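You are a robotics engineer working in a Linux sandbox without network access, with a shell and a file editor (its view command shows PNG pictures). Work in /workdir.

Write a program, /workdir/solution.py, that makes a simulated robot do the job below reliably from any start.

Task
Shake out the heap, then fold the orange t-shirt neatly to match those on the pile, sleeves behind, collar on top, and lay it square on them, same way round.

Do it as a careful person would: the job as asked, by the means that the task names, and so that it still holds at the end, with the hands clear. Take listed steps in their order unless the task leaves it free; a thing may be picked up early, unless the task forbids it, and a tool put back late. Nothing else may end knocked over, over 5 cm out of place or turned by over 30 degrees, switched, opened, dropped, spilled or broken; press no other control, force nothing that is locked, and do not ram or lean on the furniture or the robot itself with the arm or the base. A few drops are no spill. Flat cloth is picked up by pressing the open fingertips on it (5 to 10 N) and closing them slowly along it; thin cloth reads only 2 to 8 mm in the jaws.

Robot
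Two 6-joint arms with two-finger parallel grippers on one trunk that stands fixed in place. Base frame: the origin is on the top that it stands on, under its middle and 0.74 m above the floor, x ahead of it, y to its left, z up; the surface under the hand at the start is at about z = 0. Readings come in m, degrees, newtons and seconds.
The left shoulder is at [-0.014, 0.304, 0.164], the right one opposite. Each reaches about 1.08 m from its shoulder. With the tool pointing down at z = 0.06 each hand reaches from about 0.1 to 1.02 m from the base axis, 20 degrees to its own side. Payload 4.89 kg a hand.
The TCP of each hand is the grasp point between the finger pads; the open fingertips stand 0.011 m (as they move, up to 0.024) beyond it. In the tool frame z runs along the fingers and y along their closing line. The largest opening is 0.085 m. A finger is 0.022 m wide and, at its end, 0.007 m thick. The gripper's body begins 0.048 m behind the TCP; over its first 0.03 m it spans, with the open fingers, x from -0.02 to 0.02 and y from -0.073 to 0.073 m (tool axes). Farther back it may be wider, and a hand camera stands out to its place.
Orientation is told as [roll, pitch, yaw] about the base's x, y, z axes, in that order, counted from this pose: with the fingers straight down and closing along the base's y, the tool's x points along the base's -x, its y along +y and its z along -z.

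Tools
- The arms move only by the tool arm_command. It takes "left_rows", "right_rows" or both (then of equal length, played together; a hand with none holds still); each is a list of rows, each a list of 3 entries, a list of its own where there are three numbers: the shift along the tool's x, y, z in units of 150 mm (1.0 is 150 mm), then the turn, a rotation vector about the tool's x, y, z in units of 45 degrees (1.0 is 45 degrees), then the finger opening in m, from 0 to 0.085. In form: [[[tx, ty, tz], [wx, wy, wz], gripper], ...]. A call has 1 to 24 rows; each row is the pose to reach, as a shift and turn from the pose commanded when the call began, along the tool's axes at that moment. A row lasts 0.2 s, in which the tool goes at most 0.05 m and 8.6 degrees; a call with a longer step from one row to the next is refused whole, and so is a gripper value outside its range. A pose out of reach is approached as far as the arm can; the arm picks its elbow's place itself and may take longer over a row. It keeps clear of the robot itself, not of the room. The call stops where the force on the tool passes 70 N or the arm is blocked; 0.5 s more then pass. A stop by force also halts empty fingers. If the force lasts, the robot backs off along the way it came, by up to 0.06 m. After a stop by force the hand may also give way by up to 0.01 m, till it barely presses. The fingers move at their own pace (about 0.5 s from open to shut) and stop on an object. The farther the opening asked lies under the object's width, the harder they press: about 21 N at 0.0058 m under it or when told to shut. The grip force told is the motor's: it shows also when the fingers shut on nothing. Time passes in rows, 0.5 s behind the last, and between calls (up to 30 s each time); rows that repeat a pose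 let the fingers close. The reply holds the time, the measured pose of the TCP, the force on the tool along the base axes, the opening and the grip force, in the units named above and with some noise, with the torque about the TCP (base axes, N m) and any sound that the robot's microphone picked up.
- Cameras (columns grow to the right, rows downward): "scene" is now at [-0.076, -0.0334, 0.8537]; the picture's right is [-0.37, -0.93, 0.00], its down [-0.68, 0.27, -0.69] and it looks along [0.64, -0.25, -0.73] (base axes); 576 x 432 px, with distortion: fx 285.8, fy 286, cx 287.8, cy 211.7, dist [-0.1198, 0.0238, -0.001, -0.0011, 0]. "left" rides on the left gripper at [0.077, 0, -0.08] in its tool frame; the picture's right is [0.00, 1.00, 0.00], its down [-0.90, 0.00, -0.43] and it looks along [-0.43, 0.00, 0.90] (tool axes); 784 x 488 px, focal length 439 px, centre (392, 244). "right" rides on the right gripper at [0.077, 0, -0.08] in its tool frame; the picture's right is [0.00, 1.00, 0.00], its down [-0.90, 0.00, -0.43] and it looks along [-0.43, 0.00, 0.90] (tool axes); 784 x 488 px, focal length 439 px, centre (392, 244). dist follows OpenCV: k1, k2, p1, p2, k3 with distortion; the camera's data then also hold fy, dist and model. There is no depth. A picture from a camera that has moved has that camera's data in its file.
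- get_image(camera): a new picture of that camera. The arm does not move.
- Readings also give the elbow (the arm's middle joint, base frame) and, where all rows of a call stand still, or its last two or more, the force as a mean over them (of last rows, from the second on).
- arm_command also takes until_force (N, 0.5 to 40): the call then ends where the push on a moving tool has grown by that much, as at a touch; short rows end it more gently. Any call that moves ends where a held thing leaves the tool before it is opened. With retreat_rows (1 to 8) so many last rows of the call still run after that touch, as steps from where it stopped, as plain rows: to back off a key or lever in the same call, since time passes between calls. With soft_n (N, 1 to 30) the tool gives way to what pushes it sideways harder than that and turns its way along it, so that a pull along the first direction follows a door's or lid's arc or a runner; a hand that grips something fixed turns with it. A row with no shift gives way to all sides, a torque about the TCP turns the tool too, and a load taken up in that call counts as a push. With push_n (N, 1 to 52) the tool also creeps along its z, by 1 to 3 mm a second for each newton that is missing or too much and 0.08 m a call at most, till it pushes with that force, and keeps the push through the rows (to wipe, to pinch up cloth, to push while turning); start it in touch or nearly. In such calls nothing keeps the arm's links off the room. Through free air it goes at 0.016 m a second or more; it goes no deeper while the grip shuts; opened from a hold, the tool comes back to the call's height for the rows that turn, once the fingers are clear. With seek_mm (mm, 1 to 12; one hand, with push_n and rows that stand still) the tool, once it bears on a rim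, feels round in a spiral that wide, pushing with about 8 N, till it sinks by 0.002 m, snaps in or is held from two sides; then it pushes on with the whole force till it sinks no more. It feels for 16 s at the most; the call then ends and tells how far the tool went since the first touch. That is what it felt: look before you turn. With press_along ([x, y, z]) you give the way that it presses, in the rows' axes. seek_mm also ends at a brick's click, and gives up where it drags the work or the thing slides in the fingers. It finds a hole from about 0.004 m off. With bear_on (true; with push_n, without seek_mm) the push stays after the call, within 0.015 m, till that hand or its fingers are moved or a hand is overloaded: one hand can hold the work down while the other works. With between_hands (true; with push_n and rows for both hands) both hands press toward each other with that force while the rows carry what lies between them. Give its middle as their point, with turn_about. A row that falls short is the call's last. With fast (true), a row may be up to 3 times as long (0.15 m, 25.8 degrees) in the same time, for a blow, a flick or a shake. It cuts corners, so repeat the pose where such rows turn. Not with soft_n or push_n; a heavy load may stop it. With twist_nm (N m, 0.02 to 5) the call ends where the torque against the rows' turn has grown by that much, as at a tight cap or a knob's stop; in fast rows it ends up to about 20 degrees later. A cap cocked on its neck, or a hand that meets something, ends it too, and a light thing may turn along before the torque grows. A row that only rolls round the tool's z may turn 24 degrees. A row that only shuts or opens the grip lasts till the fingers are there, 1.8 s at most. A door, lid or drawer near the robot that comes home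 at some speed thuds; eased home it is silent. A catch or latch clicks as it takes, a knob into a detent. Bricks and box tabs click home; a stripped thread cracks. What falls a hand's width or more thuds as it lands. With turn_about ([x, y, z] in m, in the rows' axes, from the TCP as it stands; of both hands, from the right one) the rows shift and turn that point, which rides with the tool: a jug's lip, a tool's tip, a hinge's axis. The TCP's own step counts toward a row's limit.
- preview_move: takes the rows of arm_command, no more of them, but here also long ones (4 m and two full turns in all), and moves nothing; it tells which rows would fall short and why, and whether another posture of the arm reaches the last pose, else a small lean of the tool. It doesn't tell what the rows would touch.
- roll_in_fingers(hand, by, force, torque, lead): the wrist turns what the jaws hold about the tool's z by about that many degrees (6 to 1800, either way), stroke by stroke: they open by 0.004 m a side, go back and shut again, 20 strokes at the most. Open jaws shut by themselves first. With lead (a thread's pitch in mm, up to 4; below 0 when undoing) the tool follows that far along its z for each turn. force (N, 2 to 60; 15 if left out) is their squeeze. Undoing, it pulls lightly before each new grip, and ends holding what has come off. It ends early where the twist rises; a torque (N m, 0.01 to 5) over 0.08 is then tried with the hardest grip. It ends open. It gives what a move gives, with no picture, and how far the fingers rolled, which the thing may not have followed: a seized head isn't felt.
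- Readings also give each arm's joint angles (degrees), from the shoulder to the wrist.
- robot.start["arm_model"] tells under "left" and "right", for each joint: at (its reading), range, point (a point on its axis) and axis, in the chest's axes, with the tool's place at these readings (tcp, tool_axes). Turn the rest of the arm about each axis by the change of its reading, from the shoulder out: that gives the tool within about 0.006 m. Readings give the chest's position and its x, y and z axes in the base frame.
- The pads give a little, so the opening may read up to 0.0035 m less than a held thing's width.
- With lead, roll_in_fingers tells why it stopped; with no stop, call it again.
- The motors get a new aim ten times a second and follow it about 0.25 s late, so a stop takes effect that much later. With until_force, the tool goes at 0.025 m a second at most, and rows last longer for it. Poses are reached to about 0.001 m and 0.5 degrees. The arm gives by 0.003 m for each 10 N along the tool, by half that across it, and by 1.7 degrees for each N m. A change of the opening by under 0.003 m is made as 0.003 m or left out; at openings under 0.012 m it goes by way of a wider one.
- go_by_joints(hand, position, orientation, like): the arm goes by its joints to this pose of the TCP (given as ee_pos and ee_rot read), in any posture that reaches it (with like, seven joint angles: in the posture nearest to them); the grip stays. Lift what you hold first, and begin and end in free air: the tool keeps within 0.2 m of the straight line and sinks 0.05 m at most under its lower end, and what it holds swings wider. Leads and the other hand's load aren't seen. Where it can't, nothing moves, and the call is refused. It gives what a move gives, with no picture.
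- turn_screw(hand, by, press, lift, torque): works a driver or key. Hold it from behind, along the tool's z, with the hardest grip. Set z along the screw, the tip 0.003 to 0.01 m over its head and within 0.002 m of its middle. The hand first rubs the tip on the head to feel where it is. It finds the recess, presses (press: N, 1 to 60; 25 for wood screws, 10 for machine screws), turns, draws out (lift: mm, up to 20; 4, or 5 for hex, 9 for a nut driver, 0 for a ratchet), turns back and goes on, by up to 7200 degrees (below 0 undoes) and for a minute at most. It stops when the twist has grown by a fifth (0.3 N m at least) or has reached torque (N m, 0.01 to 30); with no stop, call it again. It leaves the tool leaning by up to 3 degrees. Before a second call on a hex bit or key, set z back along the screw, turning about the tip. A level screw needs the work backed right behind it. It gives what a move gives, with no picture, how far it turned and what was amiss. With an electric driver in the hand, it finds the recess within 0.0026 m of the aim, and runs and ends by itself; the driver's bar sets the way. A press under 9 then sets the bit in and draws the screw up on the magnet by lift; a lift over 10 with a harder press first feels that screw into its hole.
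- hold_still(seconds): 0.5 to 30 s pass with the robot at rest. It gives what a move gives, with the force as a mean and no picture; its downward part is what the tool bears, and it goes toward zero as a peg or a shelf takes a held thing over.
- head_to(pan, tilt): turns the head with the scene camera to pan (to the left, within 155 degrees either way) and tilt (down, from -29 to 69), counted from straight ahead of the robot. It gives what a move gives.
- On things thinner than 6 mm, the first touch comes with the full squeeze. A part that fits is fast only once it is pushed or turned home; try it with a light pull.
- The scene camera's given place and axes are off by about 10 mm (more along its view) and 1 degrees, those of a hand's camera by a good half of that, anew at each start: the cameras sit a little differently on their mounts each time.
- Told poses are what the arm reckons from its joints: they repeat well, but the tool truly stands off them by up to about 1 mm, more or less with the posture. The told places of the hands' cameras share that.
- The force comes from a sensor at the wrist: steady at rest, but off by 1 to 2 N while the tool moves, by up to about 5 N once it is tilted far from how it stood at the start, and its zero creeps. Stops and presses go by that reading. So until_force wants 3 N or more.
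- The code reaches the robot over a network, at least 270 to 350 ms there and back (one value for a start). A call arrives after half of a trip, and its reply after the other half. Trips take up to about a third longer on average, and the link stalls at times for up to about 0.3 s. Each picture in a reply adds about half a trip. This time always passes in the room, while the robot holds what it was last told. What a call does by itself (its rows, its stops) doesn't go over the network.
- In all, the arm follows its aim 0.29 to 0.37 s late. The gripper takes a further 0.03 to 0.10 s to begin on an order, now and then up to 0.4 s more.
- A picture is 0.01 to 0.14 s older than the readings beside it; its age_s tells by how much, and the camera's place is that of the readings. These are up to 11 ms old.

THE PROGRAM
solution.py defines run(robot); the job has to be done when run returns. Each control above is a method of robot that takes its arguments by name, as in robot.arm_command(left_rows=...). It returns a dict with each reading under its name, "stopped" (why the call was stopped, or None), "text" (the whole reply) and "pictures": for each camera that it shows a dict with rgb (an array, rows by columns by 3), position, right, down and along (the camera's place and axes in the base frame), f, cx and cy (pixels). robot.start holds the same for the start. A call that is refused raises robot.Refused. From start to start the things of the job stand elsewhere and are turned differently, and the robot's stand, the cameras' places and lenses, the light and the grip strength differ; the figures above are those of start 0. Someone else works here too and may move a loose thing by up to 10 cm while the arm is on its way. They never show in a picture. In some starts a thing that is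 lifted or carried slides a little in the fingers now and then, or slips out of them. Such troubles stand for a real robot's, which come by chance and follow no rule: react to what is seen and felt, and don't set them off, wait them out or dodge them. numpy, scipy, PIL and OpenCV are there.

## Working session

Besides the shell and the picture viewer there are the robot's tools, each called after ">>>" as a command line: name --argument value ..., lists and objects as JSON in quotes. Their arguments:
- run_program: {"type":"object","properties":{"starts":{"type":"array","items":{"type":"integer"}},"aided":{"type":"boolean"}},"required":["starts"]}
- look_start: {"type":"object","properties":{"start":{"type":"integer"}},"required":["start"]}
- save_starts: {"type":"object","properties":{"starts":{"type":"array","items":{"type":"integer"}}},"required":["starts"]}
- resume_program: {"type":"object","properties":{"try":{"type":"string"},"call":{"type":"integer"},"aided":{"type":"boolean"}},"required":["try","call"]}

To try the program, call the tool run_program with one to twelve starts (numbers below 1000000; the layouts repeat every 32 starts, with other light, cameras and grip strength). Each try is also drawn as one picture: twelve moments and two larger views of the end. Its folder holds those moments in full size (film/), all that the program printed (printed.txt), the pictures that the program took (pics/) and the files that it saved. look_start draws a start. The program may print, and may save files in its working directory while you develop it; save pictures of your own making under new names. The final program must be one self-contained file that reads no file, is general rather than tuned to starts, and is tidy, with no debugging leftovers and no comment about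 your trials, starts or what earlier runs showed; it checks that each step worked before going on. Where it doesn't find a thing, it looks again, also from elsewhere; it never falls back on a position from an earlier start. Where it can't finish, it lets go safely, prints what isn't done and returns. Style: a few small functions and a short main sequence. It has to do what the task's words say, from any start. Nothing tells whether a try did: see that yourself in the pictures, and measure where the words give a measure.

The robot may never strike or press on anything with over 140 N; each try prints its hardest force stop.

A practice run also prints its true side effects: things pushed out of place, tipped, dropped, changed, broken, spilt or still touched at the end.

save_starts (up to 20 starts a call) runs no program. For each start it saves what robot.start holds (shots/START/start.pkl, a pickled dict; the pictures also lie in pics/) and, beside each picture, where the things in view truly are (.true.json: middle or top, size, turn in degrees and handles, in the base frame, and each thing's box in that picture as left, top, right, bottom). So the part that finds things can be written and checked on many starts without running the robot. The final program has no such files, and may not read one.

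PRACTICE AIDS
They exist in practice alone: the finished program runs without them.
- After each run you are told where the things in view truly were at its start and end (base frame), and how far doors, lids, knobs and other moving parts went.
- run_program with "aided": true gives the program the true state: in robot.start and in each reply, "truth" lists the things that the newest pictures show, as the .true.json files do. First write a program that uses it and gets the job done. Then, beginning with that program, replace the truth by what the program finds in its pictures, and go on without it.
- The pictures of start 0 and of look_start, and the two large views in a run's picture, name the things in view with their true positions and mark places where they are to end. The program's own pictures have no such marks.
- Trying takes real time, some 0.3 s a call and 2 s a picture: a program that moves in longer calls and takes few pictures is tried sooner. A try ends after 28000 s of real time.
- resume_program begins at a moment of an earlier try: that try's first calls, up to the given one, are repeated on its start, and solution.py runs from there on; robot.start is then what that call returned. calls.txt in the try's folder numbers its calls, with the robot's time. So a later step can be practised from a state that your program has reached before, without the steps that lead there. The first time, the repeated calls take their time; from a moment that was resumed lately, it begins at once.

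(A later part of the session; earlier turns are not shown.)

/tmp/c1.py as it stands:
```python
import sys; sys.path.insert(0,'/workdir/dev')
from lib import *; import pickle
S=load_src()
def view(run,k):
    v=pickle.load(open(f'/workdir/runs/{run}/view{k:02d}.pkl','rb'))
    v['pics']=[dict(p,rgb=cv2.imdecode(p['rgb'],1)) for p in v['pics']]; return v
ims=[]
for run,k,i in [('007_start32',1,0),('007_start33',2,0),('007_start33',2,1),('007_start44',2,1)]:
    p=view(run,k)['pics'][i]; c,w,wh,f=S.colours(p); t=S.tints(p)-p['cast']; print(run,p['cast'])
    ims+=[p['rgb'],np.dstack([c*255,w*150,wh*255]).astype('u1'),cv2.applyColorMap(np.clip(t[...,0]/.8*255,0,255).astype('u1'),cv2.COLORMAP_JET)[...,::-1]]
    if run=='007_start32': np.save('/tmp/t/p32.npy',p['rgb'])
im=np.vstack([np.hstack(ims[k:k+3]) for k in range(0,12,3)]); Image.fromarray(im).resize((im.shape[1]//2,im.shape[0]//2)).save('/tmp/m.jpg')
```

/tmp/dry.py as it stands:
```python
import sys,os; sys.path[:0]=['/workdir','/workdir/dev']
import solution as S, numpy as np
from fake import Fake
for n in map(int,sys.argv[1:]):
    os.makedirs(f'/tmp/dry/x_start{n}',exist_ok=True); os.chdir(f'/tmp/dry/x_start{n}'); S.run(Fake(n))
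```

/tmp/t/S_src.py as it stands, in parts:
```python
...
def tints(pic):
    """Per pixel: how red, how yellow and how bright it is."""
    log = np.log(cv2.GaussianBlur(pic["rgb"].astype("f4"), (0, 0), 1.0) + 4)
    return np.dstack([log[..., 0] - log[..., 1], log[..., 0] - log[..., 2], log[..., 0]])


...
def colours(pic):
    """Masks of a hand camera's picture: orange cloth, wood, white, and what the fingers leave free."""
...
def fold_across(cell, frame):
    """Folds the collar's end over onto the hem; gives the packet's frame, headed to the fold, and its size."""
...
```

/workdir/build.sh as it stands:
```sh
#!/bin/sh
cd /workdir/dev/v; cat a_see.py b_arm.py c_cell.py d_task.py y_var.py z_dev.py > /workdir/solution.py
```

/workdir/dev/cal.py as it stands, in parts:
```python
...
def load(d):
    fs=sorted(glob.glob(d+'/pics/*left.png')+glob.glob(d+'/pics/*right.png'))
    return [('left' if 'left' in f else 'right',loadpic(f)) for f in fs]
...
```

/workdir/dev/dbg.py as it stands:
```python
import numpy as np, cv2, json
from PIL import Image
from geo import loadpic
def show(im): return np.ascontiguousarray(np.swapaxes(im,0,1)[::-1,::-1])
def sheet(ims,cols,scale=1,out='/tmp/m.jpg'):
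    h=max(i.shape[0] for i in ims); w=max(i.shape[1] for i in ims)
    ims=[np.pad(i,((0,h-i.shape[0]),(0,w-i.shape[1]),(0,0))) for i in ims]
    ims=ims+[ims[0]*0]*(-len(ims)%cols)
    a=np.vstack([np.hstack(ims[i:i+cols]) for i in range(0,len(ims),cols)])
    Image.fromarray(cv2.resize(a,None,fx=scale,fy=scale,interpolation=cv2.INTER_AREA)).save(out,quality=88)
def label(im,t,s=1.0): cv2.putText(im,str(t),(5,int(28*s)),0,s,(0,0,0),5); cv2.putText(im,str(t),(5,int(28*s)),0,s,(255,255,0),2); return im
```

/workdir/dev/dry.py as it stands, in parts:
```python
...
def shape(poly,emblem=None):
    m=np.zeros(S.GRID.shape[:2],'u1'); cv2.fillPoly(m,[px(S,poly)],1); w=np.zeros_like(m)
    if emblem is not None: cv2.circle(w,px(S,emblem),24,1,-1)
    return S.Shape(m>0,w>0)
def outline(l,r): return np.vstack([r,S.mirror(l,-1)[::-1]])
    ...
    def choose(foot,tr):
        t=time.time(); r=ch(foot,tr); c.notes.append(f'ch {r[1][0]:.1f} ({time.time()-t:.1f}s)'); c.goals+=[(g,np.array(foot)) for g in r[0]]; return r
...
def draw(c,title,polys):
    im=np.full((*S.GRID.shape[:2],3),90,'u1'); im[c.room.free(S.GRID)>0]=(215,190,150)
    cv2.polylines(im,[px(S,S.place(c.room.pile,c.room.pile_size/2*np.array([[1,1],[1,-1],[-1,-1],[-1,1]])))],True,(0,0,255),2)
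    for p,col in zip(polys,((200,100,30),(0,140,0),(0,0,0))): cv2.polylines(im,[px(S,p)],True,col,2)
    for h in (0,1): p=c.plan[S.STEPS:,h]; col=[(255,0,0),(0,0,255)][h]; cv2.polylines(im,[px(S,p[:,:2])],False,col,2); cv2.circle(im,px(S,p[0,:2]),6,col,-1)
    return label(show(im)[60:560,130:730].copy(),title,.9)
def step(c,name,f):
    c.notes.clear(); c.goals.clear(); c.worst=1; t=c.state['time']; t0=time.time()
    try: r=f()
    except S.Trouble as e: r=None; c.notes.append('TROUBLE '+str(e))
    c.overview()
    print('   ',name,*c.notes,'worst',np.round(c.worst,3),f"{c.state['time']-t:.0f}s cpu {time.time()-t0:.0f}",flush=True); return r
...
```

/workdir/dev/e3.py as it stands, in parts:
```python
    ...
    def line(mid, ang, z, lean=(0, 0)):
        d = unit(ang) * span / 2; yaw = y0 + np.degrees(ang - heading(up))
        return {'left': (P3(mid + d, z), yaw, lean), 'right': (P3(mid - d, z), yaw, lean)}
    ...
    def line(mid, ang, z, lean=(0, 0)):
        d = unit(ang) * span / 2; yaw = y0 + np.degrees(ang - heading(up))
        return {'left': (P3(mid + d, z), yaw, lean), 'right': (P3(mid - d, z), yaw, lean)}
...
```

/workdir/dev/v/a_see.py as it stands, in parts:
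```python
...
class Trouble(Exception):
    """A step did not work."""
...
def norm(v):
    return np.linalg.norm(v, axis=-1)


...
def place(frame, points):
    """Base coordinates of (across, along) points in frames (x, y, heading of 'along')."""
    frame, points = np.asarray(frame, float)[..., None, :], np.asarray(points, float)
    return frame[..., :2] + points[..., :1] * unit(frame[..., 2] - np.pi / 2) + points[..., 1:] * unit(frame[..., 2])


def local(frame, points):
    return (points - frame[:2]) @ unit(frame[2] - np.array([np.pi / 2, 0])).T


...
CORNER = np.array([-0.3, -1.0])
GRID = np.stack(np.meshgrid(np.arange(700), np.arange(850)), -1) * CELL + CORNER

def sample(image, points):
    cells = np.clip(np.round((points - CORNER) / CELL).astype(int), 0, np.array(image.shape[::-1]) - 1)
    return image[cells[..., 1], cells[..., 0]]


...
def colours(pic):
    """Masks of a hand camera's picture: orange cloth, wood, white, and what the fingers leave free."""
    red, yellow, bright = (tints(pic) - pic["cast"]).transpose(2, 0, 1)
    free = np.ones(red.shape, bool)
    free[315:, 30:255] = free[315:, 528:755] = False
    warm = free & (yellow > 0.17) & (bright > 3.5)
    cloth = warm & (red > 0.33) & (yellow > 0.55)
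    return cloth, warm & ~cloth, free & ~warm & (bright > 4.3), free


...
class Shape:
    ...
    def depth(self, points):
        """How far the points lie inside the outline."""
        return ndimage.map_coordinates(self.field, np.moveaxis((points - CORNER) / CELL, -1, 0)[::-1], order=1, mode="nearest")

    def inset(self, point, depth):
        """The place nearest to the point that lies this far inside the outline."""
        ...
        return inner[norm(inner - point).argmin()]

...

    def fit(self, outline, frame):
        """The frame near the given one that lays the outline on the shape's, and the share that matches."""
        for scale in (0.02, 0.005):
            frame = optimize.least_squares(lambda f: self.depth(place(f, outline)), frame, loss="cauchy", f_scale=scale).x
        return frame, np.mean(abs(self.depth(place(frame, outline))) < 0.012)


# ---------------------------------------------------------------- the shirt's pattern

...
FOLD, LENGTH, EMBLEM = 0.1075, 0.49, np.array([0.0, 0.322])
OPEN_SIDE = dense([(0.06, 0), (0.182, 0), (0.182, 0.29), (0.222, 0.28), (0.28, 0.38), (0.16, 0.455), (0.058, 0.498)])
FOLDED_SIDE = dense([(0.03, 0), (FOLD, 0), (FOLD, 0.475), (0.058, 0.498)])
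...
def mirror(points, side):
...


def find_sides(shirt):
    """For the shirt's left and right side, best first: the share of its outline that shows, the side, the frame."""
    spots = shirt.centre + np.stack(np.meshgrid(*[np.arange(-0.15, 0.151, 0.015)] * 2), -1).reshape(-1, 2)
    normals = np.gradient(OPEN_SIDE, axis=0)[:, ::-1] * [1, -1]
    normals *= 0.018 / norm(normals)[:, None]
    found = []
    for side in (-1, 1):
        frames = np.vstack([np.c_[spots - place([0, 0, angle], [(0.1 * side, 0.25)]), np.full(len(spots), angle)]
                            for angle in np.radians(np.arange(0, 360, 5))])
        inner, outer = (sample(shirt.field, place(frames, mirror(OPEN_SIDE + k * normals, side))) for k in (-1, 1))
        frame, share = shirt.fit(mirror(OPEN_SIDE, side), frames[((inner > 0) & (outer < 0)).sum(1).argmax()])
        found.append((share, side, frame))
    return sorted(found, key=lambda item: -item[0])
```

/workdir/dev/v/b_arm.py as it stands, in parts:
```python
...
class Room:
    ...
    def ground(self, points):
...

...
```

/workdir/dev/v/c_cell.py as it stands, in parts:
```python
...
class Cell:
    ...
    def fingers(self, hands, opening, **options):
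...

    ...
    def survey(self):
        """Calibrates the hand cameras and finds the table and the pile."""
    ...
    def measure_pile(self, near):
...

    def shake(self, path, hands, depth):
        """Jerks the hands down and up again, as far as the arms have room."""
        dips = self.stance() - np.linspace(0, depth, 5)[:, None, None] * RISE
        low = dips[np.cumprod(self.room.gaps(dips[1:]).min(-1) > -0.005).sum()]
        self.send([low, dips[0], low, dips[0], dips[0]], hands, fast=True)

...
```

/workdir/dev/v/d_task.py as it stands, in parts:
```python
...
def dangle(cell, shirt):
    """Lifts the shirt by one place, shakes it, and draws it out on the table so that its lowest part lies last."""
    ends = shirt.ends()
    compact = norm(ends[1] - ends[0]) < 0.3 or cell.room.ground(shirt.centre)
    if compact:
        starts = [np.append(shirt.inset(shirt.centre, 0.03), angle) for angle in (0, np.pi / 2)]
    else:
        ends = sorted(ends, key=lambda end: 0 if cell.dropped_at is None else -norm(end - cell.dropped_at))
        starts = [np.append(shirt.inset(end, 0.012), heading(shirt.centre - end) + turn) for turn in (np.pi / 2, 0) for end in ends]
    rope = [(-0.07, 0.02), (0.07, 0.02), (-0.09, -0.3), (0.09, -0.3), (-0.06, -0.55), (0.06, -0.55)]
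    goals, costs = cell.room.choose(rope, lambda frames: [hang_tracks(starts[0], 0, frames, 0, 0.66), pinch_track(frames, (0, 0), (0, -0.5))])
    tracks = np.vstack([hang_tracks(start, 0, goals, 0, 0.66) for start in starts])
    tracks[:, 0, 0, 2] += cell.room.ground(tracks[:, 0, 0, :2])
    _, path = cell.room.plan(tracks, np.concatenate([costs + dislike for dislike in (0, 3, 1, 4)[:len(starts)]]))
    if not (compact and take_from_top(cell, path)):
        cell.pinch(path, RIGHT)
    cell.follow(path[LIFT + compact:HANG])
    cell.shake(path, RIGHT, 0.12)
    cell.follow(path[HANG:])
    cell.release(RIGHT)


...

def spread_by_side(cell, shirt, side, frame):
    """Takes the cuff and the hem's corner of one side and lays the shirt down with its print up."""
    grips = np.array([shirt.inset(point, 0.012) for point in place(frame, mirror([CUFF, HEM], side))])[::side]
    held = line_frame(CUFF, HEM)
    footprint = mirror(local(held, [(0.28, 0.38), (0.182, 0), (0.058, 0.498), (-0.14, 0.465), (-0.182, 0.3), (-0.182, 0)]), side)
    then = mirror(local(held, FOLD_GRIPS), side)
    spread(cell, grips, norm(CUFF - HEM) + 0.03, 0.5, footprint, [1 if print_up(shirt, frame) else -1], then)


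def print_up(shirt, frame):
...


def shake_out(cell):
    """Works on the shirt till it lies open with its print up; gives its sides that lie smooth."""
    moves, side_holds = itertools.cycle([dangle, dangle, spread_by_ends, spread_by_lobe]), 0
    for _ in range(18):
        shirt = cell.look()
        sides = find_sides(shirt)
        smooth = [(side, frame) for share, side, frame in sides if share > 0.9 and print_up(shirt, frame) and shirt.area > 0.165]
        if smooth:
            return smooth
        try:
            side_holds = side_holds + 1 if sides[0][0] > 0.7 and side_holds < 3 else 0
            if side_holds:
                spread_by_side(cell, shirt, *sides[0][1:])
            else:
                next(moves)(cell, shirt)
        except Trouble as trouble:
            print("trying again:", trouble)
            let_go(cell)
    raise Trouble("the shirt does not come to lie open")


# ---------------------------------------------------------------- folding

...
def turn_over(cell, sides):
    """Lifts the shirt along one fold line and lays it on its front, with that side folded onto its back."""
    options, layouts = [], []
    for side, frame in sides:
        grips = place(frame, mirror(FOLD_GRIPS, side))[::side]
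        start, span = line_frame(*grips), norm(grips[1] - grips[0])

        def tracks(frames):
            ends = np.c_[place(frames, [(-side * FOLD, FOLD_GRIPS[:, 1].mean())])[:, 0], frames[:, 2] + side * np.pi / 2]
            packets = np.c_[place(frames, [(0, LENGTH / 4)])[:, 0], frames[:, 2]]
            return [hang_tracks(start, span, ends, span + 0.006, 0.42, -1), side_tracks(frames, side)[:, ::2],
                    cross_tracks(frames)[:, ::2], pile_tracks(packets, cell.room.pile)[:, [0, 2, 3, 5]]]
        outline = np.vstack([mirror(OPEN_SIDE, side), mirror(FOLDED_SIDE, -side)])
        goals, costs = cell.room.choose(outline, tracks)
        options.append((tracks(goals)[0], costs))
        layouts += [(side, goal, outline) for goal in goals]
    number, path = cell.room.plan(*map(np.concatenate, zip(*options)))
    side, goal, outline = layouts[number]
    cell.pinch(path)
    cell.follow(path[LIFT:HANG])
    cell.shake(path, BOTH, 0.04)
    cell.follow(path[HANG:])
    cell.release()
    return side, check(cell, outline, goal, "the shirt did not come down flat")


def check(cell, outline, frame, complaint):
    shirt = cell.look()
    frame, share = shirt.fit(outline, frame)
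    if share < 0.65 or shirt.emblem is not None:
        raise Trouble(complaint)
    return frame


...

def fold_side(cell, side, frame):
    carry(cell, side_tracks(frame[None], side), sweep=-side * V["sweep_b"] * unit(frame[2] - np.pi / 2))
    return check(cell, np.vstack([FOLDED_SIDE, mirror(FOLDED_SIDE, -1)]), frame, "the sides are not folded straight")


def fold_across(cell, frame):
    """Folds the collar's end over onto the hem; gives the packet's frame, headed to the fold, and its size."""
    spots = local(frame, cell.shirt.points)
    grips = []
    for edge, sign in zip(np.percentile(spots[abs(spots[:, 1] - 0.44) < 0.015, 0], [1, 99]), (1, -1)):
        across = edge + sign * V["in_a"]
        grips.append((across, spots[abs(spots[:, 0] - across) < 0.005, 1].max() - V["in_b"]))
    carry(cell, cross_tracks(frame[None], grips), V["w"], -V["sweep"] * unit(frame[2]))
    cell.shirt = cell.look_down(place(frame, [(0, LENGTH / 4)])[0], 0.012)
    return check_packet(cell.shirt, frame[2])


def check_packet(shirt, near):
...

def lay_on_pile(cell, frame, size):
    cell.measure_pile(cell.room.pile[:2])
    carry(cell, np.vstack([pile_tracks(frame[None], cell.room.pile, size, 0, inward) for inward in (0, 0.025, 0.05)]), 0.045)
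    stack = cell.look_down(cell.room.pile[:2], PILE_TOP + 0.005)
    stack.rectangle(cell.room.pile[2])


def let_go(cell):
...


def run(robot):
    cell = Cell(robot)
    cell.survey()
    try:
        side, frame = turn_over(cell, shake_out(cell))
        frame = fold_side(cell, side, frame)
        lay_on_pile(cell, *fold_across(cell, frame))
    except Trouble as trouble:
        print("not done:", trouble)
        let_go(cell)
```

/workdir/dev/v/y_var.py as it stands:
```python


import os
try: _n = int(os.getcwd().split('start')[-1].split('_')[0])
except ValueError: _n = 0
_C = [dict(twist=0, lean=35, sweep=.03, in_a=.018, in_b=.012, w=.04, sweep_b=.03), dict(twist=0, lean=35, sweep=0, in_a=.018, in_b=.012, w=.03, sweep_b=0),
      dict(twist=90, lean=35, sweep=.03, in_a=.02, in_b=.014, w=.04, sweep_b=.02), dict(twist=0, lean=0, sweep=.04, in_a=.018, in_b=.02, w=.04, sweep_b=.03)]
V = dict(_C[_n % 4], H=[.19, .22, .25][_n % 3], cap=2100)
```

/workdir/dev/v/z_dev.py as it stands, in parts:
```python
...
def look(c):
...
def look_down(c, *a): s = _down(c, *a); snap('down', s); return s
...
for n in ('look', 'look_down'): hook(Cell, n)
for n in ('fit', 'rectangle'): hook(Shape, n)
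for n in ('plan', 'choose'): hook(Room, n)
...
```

View /tmp/m.jpg

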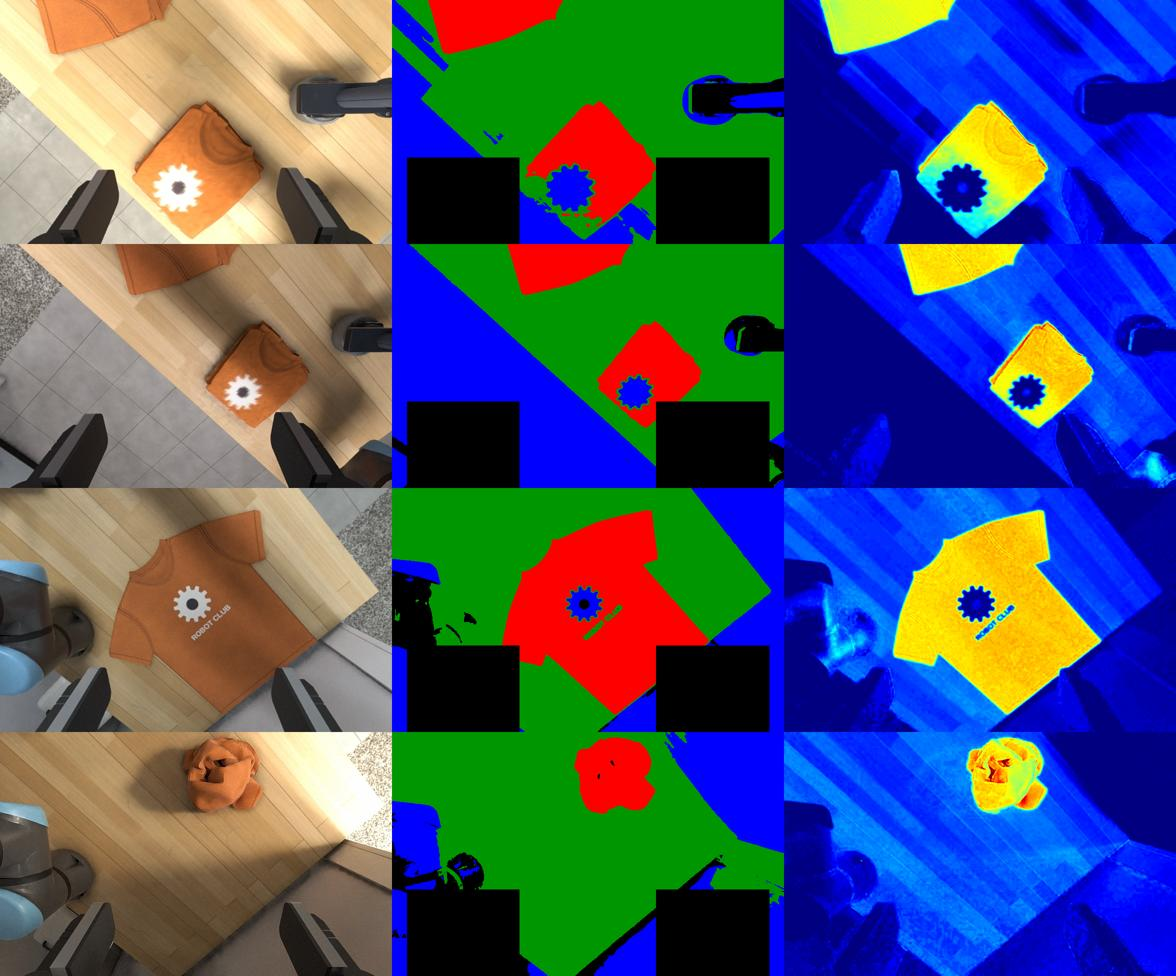

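```bash
cd /workdir; cat > /tmp/c2.py <<'EOF'
exec(open('/tmp/c1.py').read().split('ims=[]')[0])
import glob
H=np.zeros((2,130,100))
for f in sorted(glob.glob('/workdir/runs/007*/view0[123].pkl')):
    v=view(f.split('/')[-2],int(f[-6:-4]))
    for p in v['pics']:
        t=S.tints(p)-p['cast']; free=S.colours(p)[3]; R=np.exp(t[...,2])-4
        for k in (0,1): H[k]+=np.histogram2d(R[free],t[...,k][free]/(k+1),[np.linspace(0,260,131),np.linspace(-.1,.9,101)])[0]
im=np.hstack([cv2.applyColorMap((np.log1p(h)/np.log1p(h.max())*255).astype('u1'),cv2.COLORMAP_JET) for h in H]); im=cv2.resize(im,None,fx=5,fy=5,interpolation=0)
for x in range(0,1000,50): cv2.line(im,(x,0),(x,650),(255,255,255))
for y in range(0,260,50): cv2.line(im,(0,int(y*2.5)),(1000,int(y*2.5)),(255,255,255))
cv2.imwrite('/tmp/m.jpg',im)
p=np.load('/tmp/t/p32.npy'); print(p[380:480:10,385], p[400:440:8,300])
EOF
python3 /tmp/c2.py
```

```text
[[255 255 252]
 [253 255 255]
 [255 255 248]
 [255 255 227]
 [255 173  91]
 [255 172  87]
 [255 175  90]
 [253 176  90]
 [253 178  92]
 [255 189 108]] [[255 239 187]
 [255 246 189]
 [254 249 188]
 [255 255 198]
 [219 209 192]]
```

View /tmp/m.jpg

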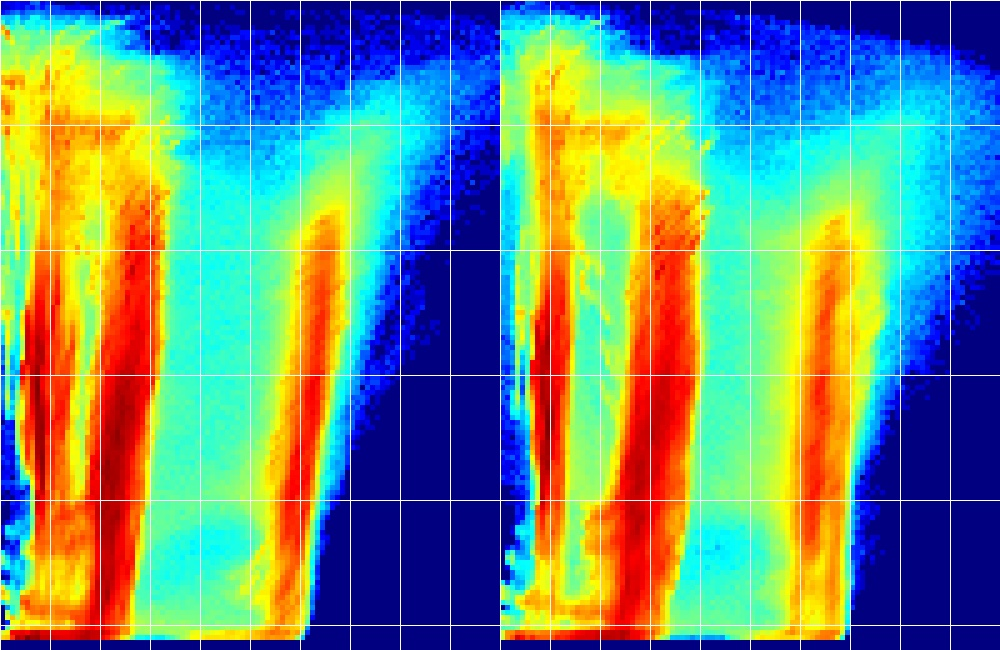

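```bash
cd /workdir; python3 - <<'EOF'
p='dev/v/a_see.py'; s=open(p).read()
a=s.index("    free = np.ones(red.shape, bool)"); b=s.index("    return cloth, warm & ~cloth")
s=s[:a]+'''    free = cv2.fillPoly(np.ones(red.shape, "u1"), [FINGER, FINGER * [-1, 1] + [783, 0]], 0) > 0
    warm = free & (yellow > 0.17) & (bright > 3.5)
    cloth = warm & (yellow > 0.55) & np.where(bright > 5.53, yellow - red > 0.42, red > 0.44 - np.exp(bright) / 1800)
'''+s[b:]
s=s.replace("GRID = np.stack(","FINGER = np.array([(165, 315), (262, 315), (262, 410), (235, 488), (10, 488)])\nGRID = np.stack(")
a=s.index("    def fit(self"); b=s.index("# ---------------------------------------------------------------- the shirt's pattern")
s=s[:a]+'''    def match(self, outline, headings):
        """The frame that lays the outline best on the shape's own, and the share of it that matches."""
        spots = self.centre + np.stack(np.meshgrid(*[np.arange(-0.15, 0.151, 0.015)] * 2), -1).reshape(-1, 2)
        frames = np.vstack([np.c_[spots - place([0, 0, angle], [outline.mean(0) / [2, 1]]), np.full(len(spots), angle)] for angle in headings])
        normals = np.gradient(outline, axis=0)[:, ::-1] * [1, -1]
        normals *= (0.018 * np.sign(normals[:, 0] @ outline[:, 0]) / norm(normals))[:, None]
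        inner, outer = (sample(self.field, place(frames, outline + k * normals)) for k in (-1, 1))
        frame = frames[((inner > 0) & (outer < 0)).sum(1).argmax()]
        for scale in (0.02, 0.005):
            frame = optimize.least_squares(lambda f: self.depth(place(f, outline)), frame, loss="cauchy", f_scale=scale).x
        return np.mean(abs(self.depth(place(frame, outline))) < 0.012), frame


'''+s[b:]
s=s[:s.index("def find_sides")]+'''def whole(half, other, side=1):
    """The outline with the first half on this side."""
    return np.vstack([mirror(other, -side)[::-1], mirror(half, side)])
'''
open(p,'w').write(s)

p='dev/v/d_task.py'; s=open(p).read()
s=s.replace('''    ends = shirt.ends()
    compact = norm(ends[1] - ends[0]) < 0.3 or cell.room.ground(shirt.centre)
    if compact:
        starts = [np.append(shirt.inset(shirt.centre, 0.03), angle) for angle in (0, np.pi / 2)]
    else:
        ends = sorted(ends, key=lambda end: 0 if cell.dropped_at is None else -norm(end - cell.dropped_at))
''','''    compact = bool(shirt.area < 0.034 and cell.dropped_at is None or cell.room.ground(shirt.centre))
    if compact:
        starts = [np.append(shirt.inset(shirt.centre, 0.03), angle) for angle in (0, np.pi / 2)]
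    else:
        ends = [shirt.hull[norm(shirt.hull - (shirt.centre if cell.dropped_at is None else cell.dropped_at)).argmax()]]
        ends.append(shirt.hull[norm(shirt.hull - ends[0]).argmax()])
''')
s=s.replace("cell.shake(path, ","cell.shake(")
a=s.index("def shake_out"); b=s.index("# ---------------------------------------------------------------- folding")
s=s[:a]+'''def shake_out(cell):
    """Works on the shirt till it lies open with its print up; gives its frame."""
    moves, side_holds = itertools.cycle([dangle, dangle, spread_by_ends, spread_by_lobe]), 0
    for _ in range(18):
        shirt, around = cell.look(), np.radians(np.arange(0, 360, 5))
        sides = sorted(((*shirt.match(mirror(OPEN_SIDE, side), around), side) for side in (-1, 1)), key=lambda item: -item[0])
        smooth = [(side, frame) for share, frame, side in sides if share > 0.86 and print_up(shirt, frame) and shirt.area > 0.165]
        if smooth:
            return smooth
        try:
            side_holds = side_holds + 1 if sides[0][0] > 0.7 and side_holds < 3 else 0
            if side_holds:
                spread_by_side(cell, shirt, *sides[0][1:])
            else:
                next(moves)(cell, shirt)
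        except Trouble as trouble:
            print("trying again:", trouble)
            let_go(cell)
    raise Trouble("the shirt does not come to lie open")


'''+s[b:]
s=s.replace("def spread_by_side(cell, shirt, side, frame):","def spread_by_side(cell, shirt, frame, side):")
s=s.replace('''        outline = np.vstack([mirror(OPEN_SIDE, side), mirror(FOLDED_SIDE, -side)])
        goals, costs = cell.room.choose(outline, tracks)''','''        goals, costs = cell.room.choose(whole(OPEN_SIDE, FOLDED_SIDE, side), tracks)''')
s=s.replace("layouts += [(side, goal, outline) for goal in goals]","layouts += [(side, goal) for goal in goals]")
s=s.replace("    side, goal, outline = layouts[number]\n","")
s=s.replace('''    return side, check(cell, outline, goal, "the shirt did not come down flat")''','''    return layouts[number]''')
s=s.replace('''    frame, share = shirt.fit(outline, frame)
    if share < 0.65 or''','''    share, frame = shirt.match(outline, frame[2] + np.radians(np.arange(-60, 61, 5)))
    if share < 0.75 or''')
s=s.replace('''def fold_side(cell, side, frame):
''','''def fold_side(cell, side, frame):
    frame = check(cell, whole(OPEN_SIDE, FOLDED_SIDE, side), frame, "the shirt did not come down flat")
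''')
s=s.replace('''    return check(cell, np.vstack([FOLDED_SIDE, mirror(FOLDED_SIDE, -1)]), frame, "the sides are not folded straight")''','''    return frame''')
s=s.replace('''    spots = local(frame, cell.shirt.points)
''','''    frame = check(cell, whole(FOLDED_SIDE, FOLDED_SIDE), frame, "the sides are not folded straight")
    spots = local(frame, cell.shirt.points)
''')
s=s.replace('''    cell.shirt = cell.look_down(place(frame, [(0, LENGTH / 4)])[0], 0.012)
    return check_packet(cell.shirt, frame[2])''','''    return np.array([*place(frame, [(0, LENGTH / 4)])[0], frame[2]])''')
s=s.replace('''def lay_on_pile(cell, frame, size):
    cell.measure_pile(cell.room.pile[:2])
''','''def lay_on_pile(cell, frame):
    cell.measure_pile(cell.room.pile[:2])
    cell.shirt = cell.look_down(frame[:2], 0.012)
    frame, size = check_packet(cell.shirt, frame[2])
''')
a=s.index("def run(robot)")
s=s[:a]+'''def insist(step, *args):
    """Does a step, and begins it anew where the shirt was not found under the fingers."""
    for _ in range(3):
        try:
            return step(*args)
        except Moved as trouble:
            print("looking again:", trouble)
    return step(*args)


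def run(robot):
    cell = Cell(robot)
    cell.survey()
    for _ in range(V["attempts"]):
        try:
            side, frame = insist(lambda: turn_over(cell, shake_out(cell)))
            frame = insist(fold_side, cell, side, frame)
            frame = insist(fold_across, cell, frame)
            return insist(lay_on_pile, cell, frame)
        except Trouble as trouble:
            print("starting again:", trouble)
            let_go(cell)
'''
open(p,'w').write(s)
p='dev/v/c_cell.py'; s=open(p).read()
s=s.replace("def shake(self, path, hands, depth)","def shake(self, hands, depth)")
open(p,'w').write(s)
p='dev/v/z_dev.py'; s=open(p).read()
s=s.replace("('fit', 'rectangle')","('match', 'rectangle')")
open(p,'w').write(s)
p='dev/v/y_var.py'; s=open(p).read()
s=s.replace("cap=2100","cap=1700, attempts=2")
open(p,'w').write(s)
EOF
cat dev/dry.py; python3 /tmp/c1.py
```

```text
"""Runs each step on synthetic silhouettes with the kinematic stand-in."""
import sys; sys.path.insert(0,'/workdir/dev')
from lib import *; import time, pickle, inspect
from dbg import *
from fake import Fake
S=load_src(); np.set_printoptions(precision=2,suppress=True,linewidth=220)
VERB=os.environ.get('V'); L=pickle.load(open('/workdir/dev/layouts.pkl','rb'))
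S.from_above=lambda *a: [np.zeros(S.GRID.shape[:2],bool)]*4
def shape(poly,emblem=None):
    m=np.zeros(S.GRID.shape[:2],'u1'); cv2.fillPoly(m,[px(S,poly)],1); w=np.zeros_like(m)
    if emblem is not None: cv2.circle(w,px(S,emblem),24,1,-1)
    return S.Shape(m>0,w>0)
def outline(l,r): return np.vstack([r,S.mirror(l,-1)[::-1]])
def cell(n):
    r=Fake(n); c=S.Cell(r); l=L[n]; a=np.radians(round(l['angle']/45)*45)
    c.room.table=np.array([*(l['hi'][0]*S.unit(a)+l['hi'][1]*S.unit(a-np.pi/2)),a])
    p=l['pile'][0] if l['pile'] else l['guess']
    c.room.pile=np.array([*p[0],np.radians(p[1])]); c.room.pile_size=np.array([.215,.244])
    c.picture=lambda h: None; c.measure_pile=lambda p: (c.look_down(p,0),1)
    def look_down(*a):
        S.Cell.look_down(c,*a); return c.look()
    c.look_down=look_down
    c.notes=[]; c.worst=1; c.goals=[]
    ch,pl,es=c.room.choose,c.room.plan,c.room.ease
    def choose(foot,tr):
        t=time.time(); r=ch(foot,tr); c.notes.append(f'ch {r[1][0]:.1f} ({time.time()-t:.1f}s)'); c.goals+=[(g,np.array(foot)) for g in r[0]]; return r
    def ease(*a): r=es(*a); c.eases.append(r); return r
    def plan(*a):
        t=time.time(); c.eases=[]
        try: r=pl(*a)
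        except S.Trouble:
            e=max(c.eases,key=lambda e:e[2]); g=c.room.gaps(e[0]); i,j=np.unravel_index(g.argmin(),g.shape)
            c.notes.append(f"best {e[2]:.3f} at {i} {'LRG'[j//25]}{j%25} {e[0][i,0]} {e[0][i,1]}"); raise
        e=[e for e in c.eases if e[0] is r[1]][0]; c.notes.append(f'pl#{r[0]} {e[1]:.0f} {e[2]:.3f} ({len(c.eases)},{time.time()-t:.1f}s)'); c.plan=r[1]
        if c.goals: c.goal=c.goals[r[0]%len(c.goals)]
        return r
    c.eases=[]; c.room.choose,c.room.plan,c.room.ease=choose,plan,ease
    send=c.send
    def s2(path,hands=S.BOTH,**k):
        g=c.room.gaps(np.array(path)); i,j=np.unravel_index(g.argmin(),g.shape); c.worst=min(c.worst,g.min())
        if VERB and g.min()<-.008: print('        !','/'.join(f.function for f in inspect.stack()[1:4]),i,len(path),'LRG'[j//25],j%25,g.min().round(3),*np.array(path)[i])
        send(path,hands,**k); r.yaw_hint={h:np.array(path)[-1,h,3] for h in hands}; r.fix_joints()
    c.send=s2
    c.overview()
    return c
def draw(c,title,polys):
    im=np.full((*S.GRID.shape[:2],3),90,'u1'); im[c.room.free(S.GRID)>0]=(215,190,150)
    cv2.polylines(im,[px(S,S.place(c.room.pile,c.room.pile_size/2*np.array([[1,1],[1,-1],[-1,-1],[-1,1]])))],True,(0,0,255),2)
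    for p,col in zip(polys,((200,100,30),(0,140,0),(0,0,0))): cv2.polylines(im,[px(S,p)],True,col,2)
    for h in (0,1): p=c.plan[S.STEPS:,h]; col=[(255,0,0),(0,0,255)][h]; cv2.polylines(im,[px(S,p[:,:2])],False,col,2); cv2.circle(im,px(S,p[0,:2]),6,col,-1)
    return label(show(im)[60:560,130:730].copy(),title,.9)
def step(c,name,f):
    c.notes.clear(); c.goals.clear(); c.worst=1; t=c.state['time']; t0=time.time()
    try: r=f()
    except S.Trouble as e: r=None; c.notes.append('TROUBLE '+str(e))
    c.overview()
    print('   ',name,*c.notes,'worst',np.round(c.worst,3),f"{c.state['time']-t:.0f}s cpu {time.time()-t0:.0f}",flush=True); return r
def fold(c,frame,ims,n,sides=(-1,1)):
    full=S.place(frame,outline(S.OPEN_SIDE,S.OPEN_SIDE)); c.shirt=shape(full,S.place(frame,[S.EMBLEM])[0])
    def look():
        g,foot=c.goal; side=int(np.sign(foot[0,0])); c.poly=S.place(g,S.mirror(outline(S.FOLDED_SIDE,S.OPEN_SIDE),side)); c.shirt=shape(c.poly); return c.shirt
    c.look=look; r=step(c,'A',lambda:S.turn_over(c,[(s,frame) for s in sides]))
    if r is None: return
    side,f=r; ims.append(draw(c,f'{n} A side {side}',[full,c.poly]))
    strip=S.place(f,outline(S.FOLDED_SIDE,S.FOLDED_SIDE))
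    def look(): c.shirt=shape(strip); return c.shirt
    c.look=look; f2=step(c,'B',lambda:S.fold_side(c,side,f)); 
    if f2 is None: return
    pk=S.place(f2,[(-.1075,0),(.1075,0),(.1075,.245),(-.1075,.245)])
    def look(): c.shirt=shape(pk,S.place(f2,[(0,.17)])[0]); return c.shirt
    c.look=look; r=step(c,'C',lambda:S.fold_across(c,f2))
    if r: step(c,'D',lambda:S.lay_on_pile(c,*r)); ims.append(draw(c,f'{n} D',[pk]))
def laid_frame(c,side):
    g,foot=c.goal; w=S.place(g,foot); P=S.mirror([(0.28, 0.38), (0.182, 0), (0.058, 0.498), (-0.14, 0.465), (-0.182, 0.3), (-0.182, 0)],side)
    hem=(w[1]+w[5])/2; f=np.array([*hem,S.heading(w[4]-w[5])]); return f,int(np.sign(S.local(f,w[1])[0]))
if __name__=='__main__':
    ims=[]
    for n in map(int,sys.argv[1:]):
        c=cell(n); sh=L[n]['shirt']; print(n); sides=(-1,1)
        if sh['lies_open']>.9:
            q=np.array(sh['own_corners'])[:,:2]; hem=(q[0]+q[1])/2; frame=np.array([*hem,S.heading(np.array(sh['neck'][:2])-hem)])
        else:
            ctr=np.array(sh['centre'][:2]); c.shirt=shape(ctr+.09*S.unit(np.arange(12)*np.pi/6)); step(c,'dangle',lambda:S.dangle(c,c.shirt))
            g,foot=c.goal; rope=S.place(g,[(-.02,0),(.02,0),(.08,-.3),(.02,-.52),(-.02,-.52),(-.08,-.3)]); ims.append(draw(c,f'{n} dangle',[rope]))
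            c.shirt=shape(rope)
            step(c,'ends',lambda:S.spread_by_ends(c,c.shirt)); g,foot=c.goal; tri=S.place(g,np.array(foot)[[0,1,5]]); ims.append(draw(c,f'{n} ends',[rope,tri]))
            c.shirt=shape(tri); step(c,'lobe',lambda:S.spread_by_lobe(c,c.shirt)); g,foot=c.goal; ims.append(draw(c,f'{n} lobe',[tri,S.place(g,np.array(foot)[[0,1,5,4]])]))
            side=1-2*(n%2); held=S.line_frame(*S.mirror([S.CUFF,S.HEM],side)[::side]); frame=np.array([0,0,g[2]-held[2]+np.pi/2]); frame[:2]=g[:2]-S.place(frame,[held[:2]])[0]
            for up in (0,0):
                full=S.place(frame,outline(S.OPEN_SIDE,S.OPEN_SIDE)); c.shirt=shape(full,S.place(frame,[S.EMBLEM])[0] if up else None); old=c.goal
                step(c,f'side {side} {up}',lambda:S.spread_by_side(c,c.shirt,side,frame)); g,foot=c.goal
                if c.goal is not old: ims.append(draw(c,f'{n} side {side} up {up}',[full,S.place(g,np.array(foot)[[1,0,2,3,4,5]])])); frame,side=laid_frame(c,side)
            sides=(side,)
        fold(c,frame,ims,n,sides)
    sheet(ims,7 if len(ims)>8 else 4,.45 if len(ims)>8 else .7,os.environ.get('OUT','/tmp/m.jpg'))
007_start32 [0.0485338  0.12703824 0.        ]
007_start33 [0.05380893 0.06983674 0.        ]
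007_start33 [-0.02626467 -0.04505193  0.        ]
007_start44 [0.06743884 0.15873432 0.        ]
```

View /tmp/m.jpg

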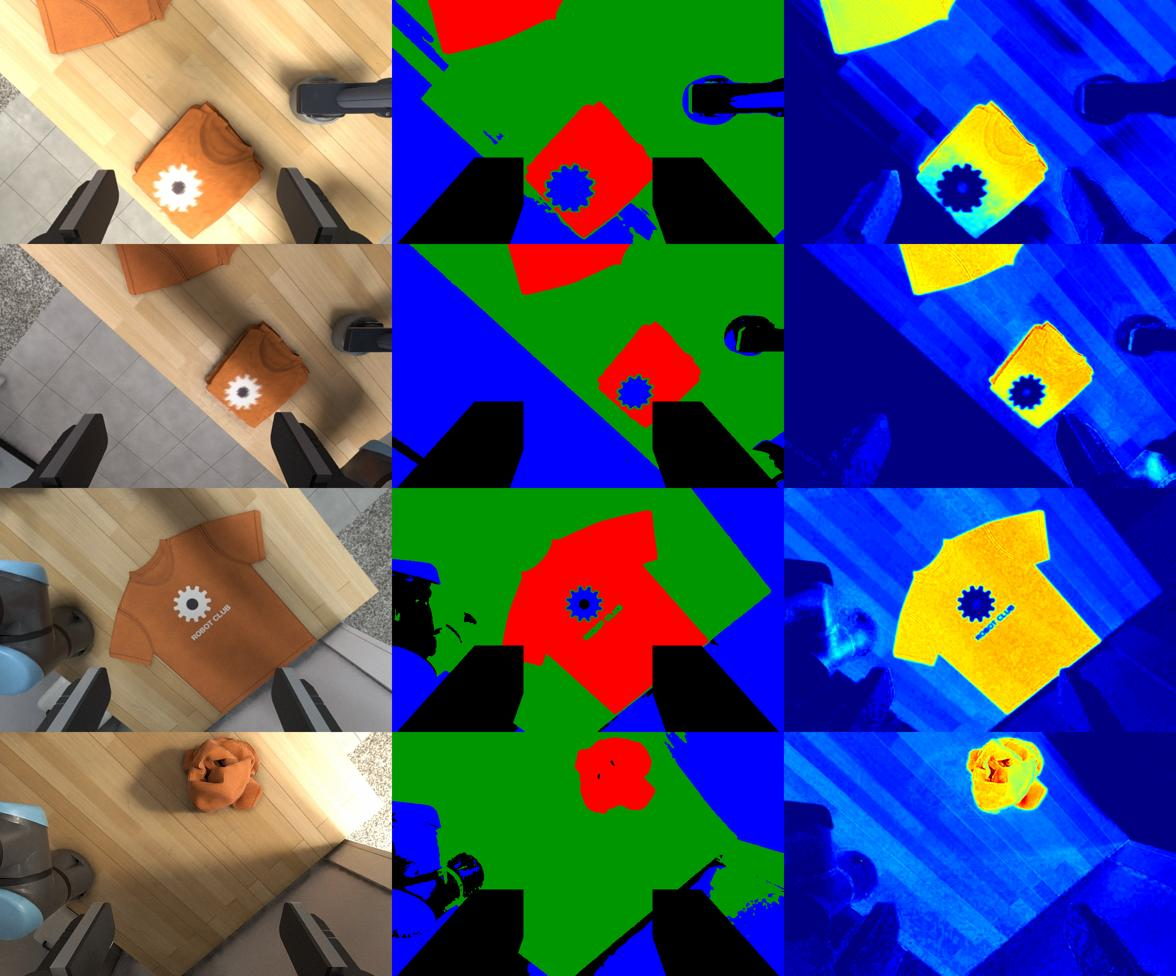

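```bash
cd /workdir; python3 - <<'EOF'
p='dev/dry.py'; s=open(p).read()
a=s.index("    def look():\n        g,foot=c.goal"); b=s.index("def laid_frame")
s=s[:a]+'''    r=step(c,'A',lambda:S.turn_over(c,[(s,frame) for s in sides]))
    if r is None: return
    side,f=r; half=S.place(f,S.whole(S.OPEN_SIDE,S.FOLDED_SIDE,side)); ims.append(draw(c,f'{n} A side {side}',[full,half]))
    def shows(*a):
        def look(): c.shirt=shape(*a); return c.shirt
        c.look=look
    shows(half); f2=step(c,'B',lambda:S.fold_side(c,side,f))
    if f2 is None: return
    shows(S.place(f,outline(S.FOLDED_SIDE,S.FOLDED_SIDE))); r=step(c,'C',lambda:S.fold_across(c,f2))
    pk=S.place(f2,[(-.1075,0),(.1075,0),(.1075,.245),(-.1075,.245)]); shows(pk,S.place(f2,[(0,.17)])[0])
    if r is not None: step(c,'D',lambda:S.lay_on_pile(c,r)); ims.append(draw(c,f'{n} D',[pk]))
'''+s[b:]
s=s.replace("S.spread_by_side(c,c.shirt,side,frame)","S.spread_by_side(c,c.shirt,frame,side)")
open(p,'w').write(s)
EOF
(OUT=/tmp/m1.jpg python3 dev/dry.py 0 1 2 4 9 15 > /tmp/t/o1.txt 2>&1 &  OUT=/tmp/m2.jpg python3 dev/dry.py 6 16 26 21 > /tmp/t/o2.txt 2>&1; wait); cut -c1-200 /tmp/t/o1.txt /tmp/t/o2.txt
```

```text
0
    A ch 1.3 (3.7s) ch 4.0 (3.9s) pl#6 5 0.009 (1,0.8s) worst 0.009 30s cpu 9
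    B pl#0 2 0.011 (1,0.7s) worst 0.011 21s cpu 1
    C pl#0 10 0.006 (8,4.6s) worst -0.006 29s cpu 6
    D pl#0 0 0.012 (1,0.5s) worst 0.012 35s cpu 1
1
    A ch 2.4 (4.2s) ch 2.3 (5.2s) pl#6 6 0.008 (1,0.7s) worst 0.008 31s cpu 10
    B pl#0 2 0.010 (1,0.8s) worst 0.01 22s cpu 1
    C pl#0 6 0.010 (8,5.5s) worst 0.005 29s cpu 7
    D pl#0 0 0.012 (1,0.8s) worst 0.012 35s cpu 2
2
    A ch 1.1 (4.4s) ch 0.9 (3.6s) pl#6 3 0.010 (1,1.1s) worst 0.01 29s cpu 9
    B pl#0 2 0.010 (1,0.6s) worst 0.01 15s cpu 1
    C pl#0 6 0.009 (1,0.8s) worst 0.009 27s cpu 1
    D pl#0 1 0.011 (1,0.5s) worst 0.012 36s cpu 1
4
    A ch 0.6 (4.4s) ch 0.6 (4.7s) pl#6 4 0.009 (1,0.8s) worst 0.009 31s cpu 10
    B pl#0 1 0.011 (1,0.6s) worst 0.011 21s cpu 1
    C pl#0 5 0.009 (1,0.6s) worst 0.009 27s cpu 1
    D pl#0 0 0.012 (1,0.5s) worst 0.012 36s cpu 1
9
    A ch 2.9 (4.9s) ch 3.5 (5.3s) pl#6 5 0.008 (1,1.0s) worst 0.008 31s cpu 12
    B pl#0 2 0.011 (1,0.7s) worst 0.011 22s cpu 1
    C pl#0 8 0.006 (8,4.6s) worst -0.006 29s cpu 6
    D pl#0 0 0.012 (1,0.6s) worst 0.012 35s cpu 1
15
    A ch 0.7 (4.2s) ch 0.6 (3.5s) pl#6 5 0.008 (7,5.6s) worst 0.008 30s cpu 14
    B pl#0 1 0.011 (1,1.1s) worst 0.012 21s cpu 2
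    C pl#0 5 0.010 (1,0.9s) worst 0.01 27s cpu 2
    D pl#0 0 0.012 (1,0.6s) worst 0.012 35s cpu 1
6
    dangle ch 0.0 (0.7s) pl#0 0 0.012 (1,0.1s) worst 0.012 32s cpu 1
    ends ch 0.1 (1.6s) ch 0.1 (1.8s) pl#0 1 0.010 (1,0.5s) worst 0.012 27s cpu 4
    lobe ch 0.0 (1.7s) ch 0.0 (2.3s) pl#0 1 0.011 (1,1.1s) worst 0.011 34s cpu 6
    side 1 0 ch 0.0 (3.1s) pl#0 2 0.009 (1,1.2s) worst 0.01 34s cpu 5
    side -1 0 ch 0.0 (1.8s) pl#5 16 -0.007 (8,6.4s) worst -0.007 36s cpu 9
    A ch 1.0 (5.0s) pl#0 0 0.012 (1,0.8s) worst 0.012 25s cpu 6
    B pl#0 2 0.010 (1,1.0s) worst 0.01 15s cpu 2
    C pl#0 4 0.009 (3,2.5s) worst 0.009 28s cpu 4
    D pl#0 2 0.011 (1,0.5s) worst 0.011 37s cpu 1
16
    dangle ch 0.0 (0.8s) pl#0 1 0.011 (1,0.5s) worst -0.001 30s cpu 2
    ends ch 0.5 (1.9s) ch 0.0 (2.0s) pl#6 3 0.009 (1,1.4s) worst 0.005 27s cpu 6
    lobe ch 0.6 (2.6s) ch 0.5 (2.2s) pl#2 10 0.003 (8,6.5s) worst 0.003 38s cpu 13
    side 1 0 ch 0.3 (2.8s) best -0.031 at 3 R7 [  0.04  -0.25   0.   -31.23 -15.83   9.6 ] [  0.35  -0.44   0.   -31.23   2.22  -1.35] TROUBLE the arms cannot make that move worst 0.022 1s cpu 8
    side 1 0 ch 0.3 (2.3s) best -0.031 at 3 R7 [  0.04  -0.25   0.   -31.23 -15.92   9.66] [  0.35  -0.44   0.   -31.23   1.71  -1.04] TROUBLE the arms cannot make that move worst 0.022 1s cpu 8
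    A ch 1.7 (5.2s) best -0.042 at 3 L5 [  0.05  -0.2    0.   -18.24 -16.2    5.34] [  0.47  -0.34   0.   -18.24  -6.24   2.06] TROUBLE the arms cannot make that move worst 0.022 1s cpu 10
26
    dangle ch 0.0 (0.8s) pl#0 5 0.009 (1,0.7s) worst 0.001 33s cpu 2
    ends ch 3.7 (2.1s) ch 0.8 (1.9s) best -0.030 at 18 R10 [ -0.01  -0.16   0.01 -34.76 -15.48 -10.64] [  0.47  -0.5    0.01 145.24  -0.88  51.97] TROUBLE the arms cannot make that move worst 0.012 1s
    lobe ch 0.0 (1.2s) pl#5 5 0.010 (7,4.0s) worst -0.003 40s cpu 6
    side 1 0 ch 5.1 (1.8s) pl#1 14 -0.012 (8,2.4s) worst -0.012 38s cpu 5
    side -1 0 ch 3.9 (1.9s) best -0.033 at 3 R7 [   0.58   -0.31    0.   -154.43   -2.18   -1.04] [   0.26   -0.47    0.   -154.43   21.26   10.17] TROUBLE the arms cannot make that move worst 0.012 1
    A ch 8.5 (3.4s) pl#2 72 -0.009 (8,3.1s) worst -0.009 42s cpu 7
    B pl#0 1 0.011 (1,0.3s) worst -0.001 33s cpu 1
    C best -0.052 at 3 R8 [   0.52   -0.3     0.   -219.53  -16.16   28.9 ] [  0.41  -0.44   0.   140.47 -12.27  -5.43] TROUBLE the arms cannot make that move worst 0.012 1s cpu 3
21
    dangle ch 0.0 (0.6s) pl#0 0 0.010 (1,0.3s) worst 0.011 33s cpu 1
    ends ch 0.1 (1.8s) ch 0.0 (1.8s) pl#6 1 0.010 (1,0.5s) worst 0.012 28s cpu 4
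    lobe ch 0.0 (1.6s) ch 0.1 (1.6s) pl#7 4 0.011 (2,0.7s) worst 0.011 28s cpu 4
    side -1 0 ch 0.0 (1.7s) pl#0 1 0.010 (1,0.5s) worst 0.011 29s cpu 3
    side 1 0 ch 0.0 (1.7s) pl#0 3 0.009 (1,0.5s) worst 0.012 29s cpu 3
    A ch 1.0 (3.4s) pl#0 1 0.009 (1,0.4s) worst 0.01 27s cpu 4
    B pl#0 2 0.011 (1,0.3s) worst 0.011 24s cpu 1
    C pl#0 4 0.011 (1,0.3s) worst -0.015 28s cpu 1
    D pl#0 3 0.010 (1,0.6s) worst 0.01 33s cpu 1
```

```bash
cd /workdir; sh build.sh; python3 -c "import solution"
```

```text
(no output)
```

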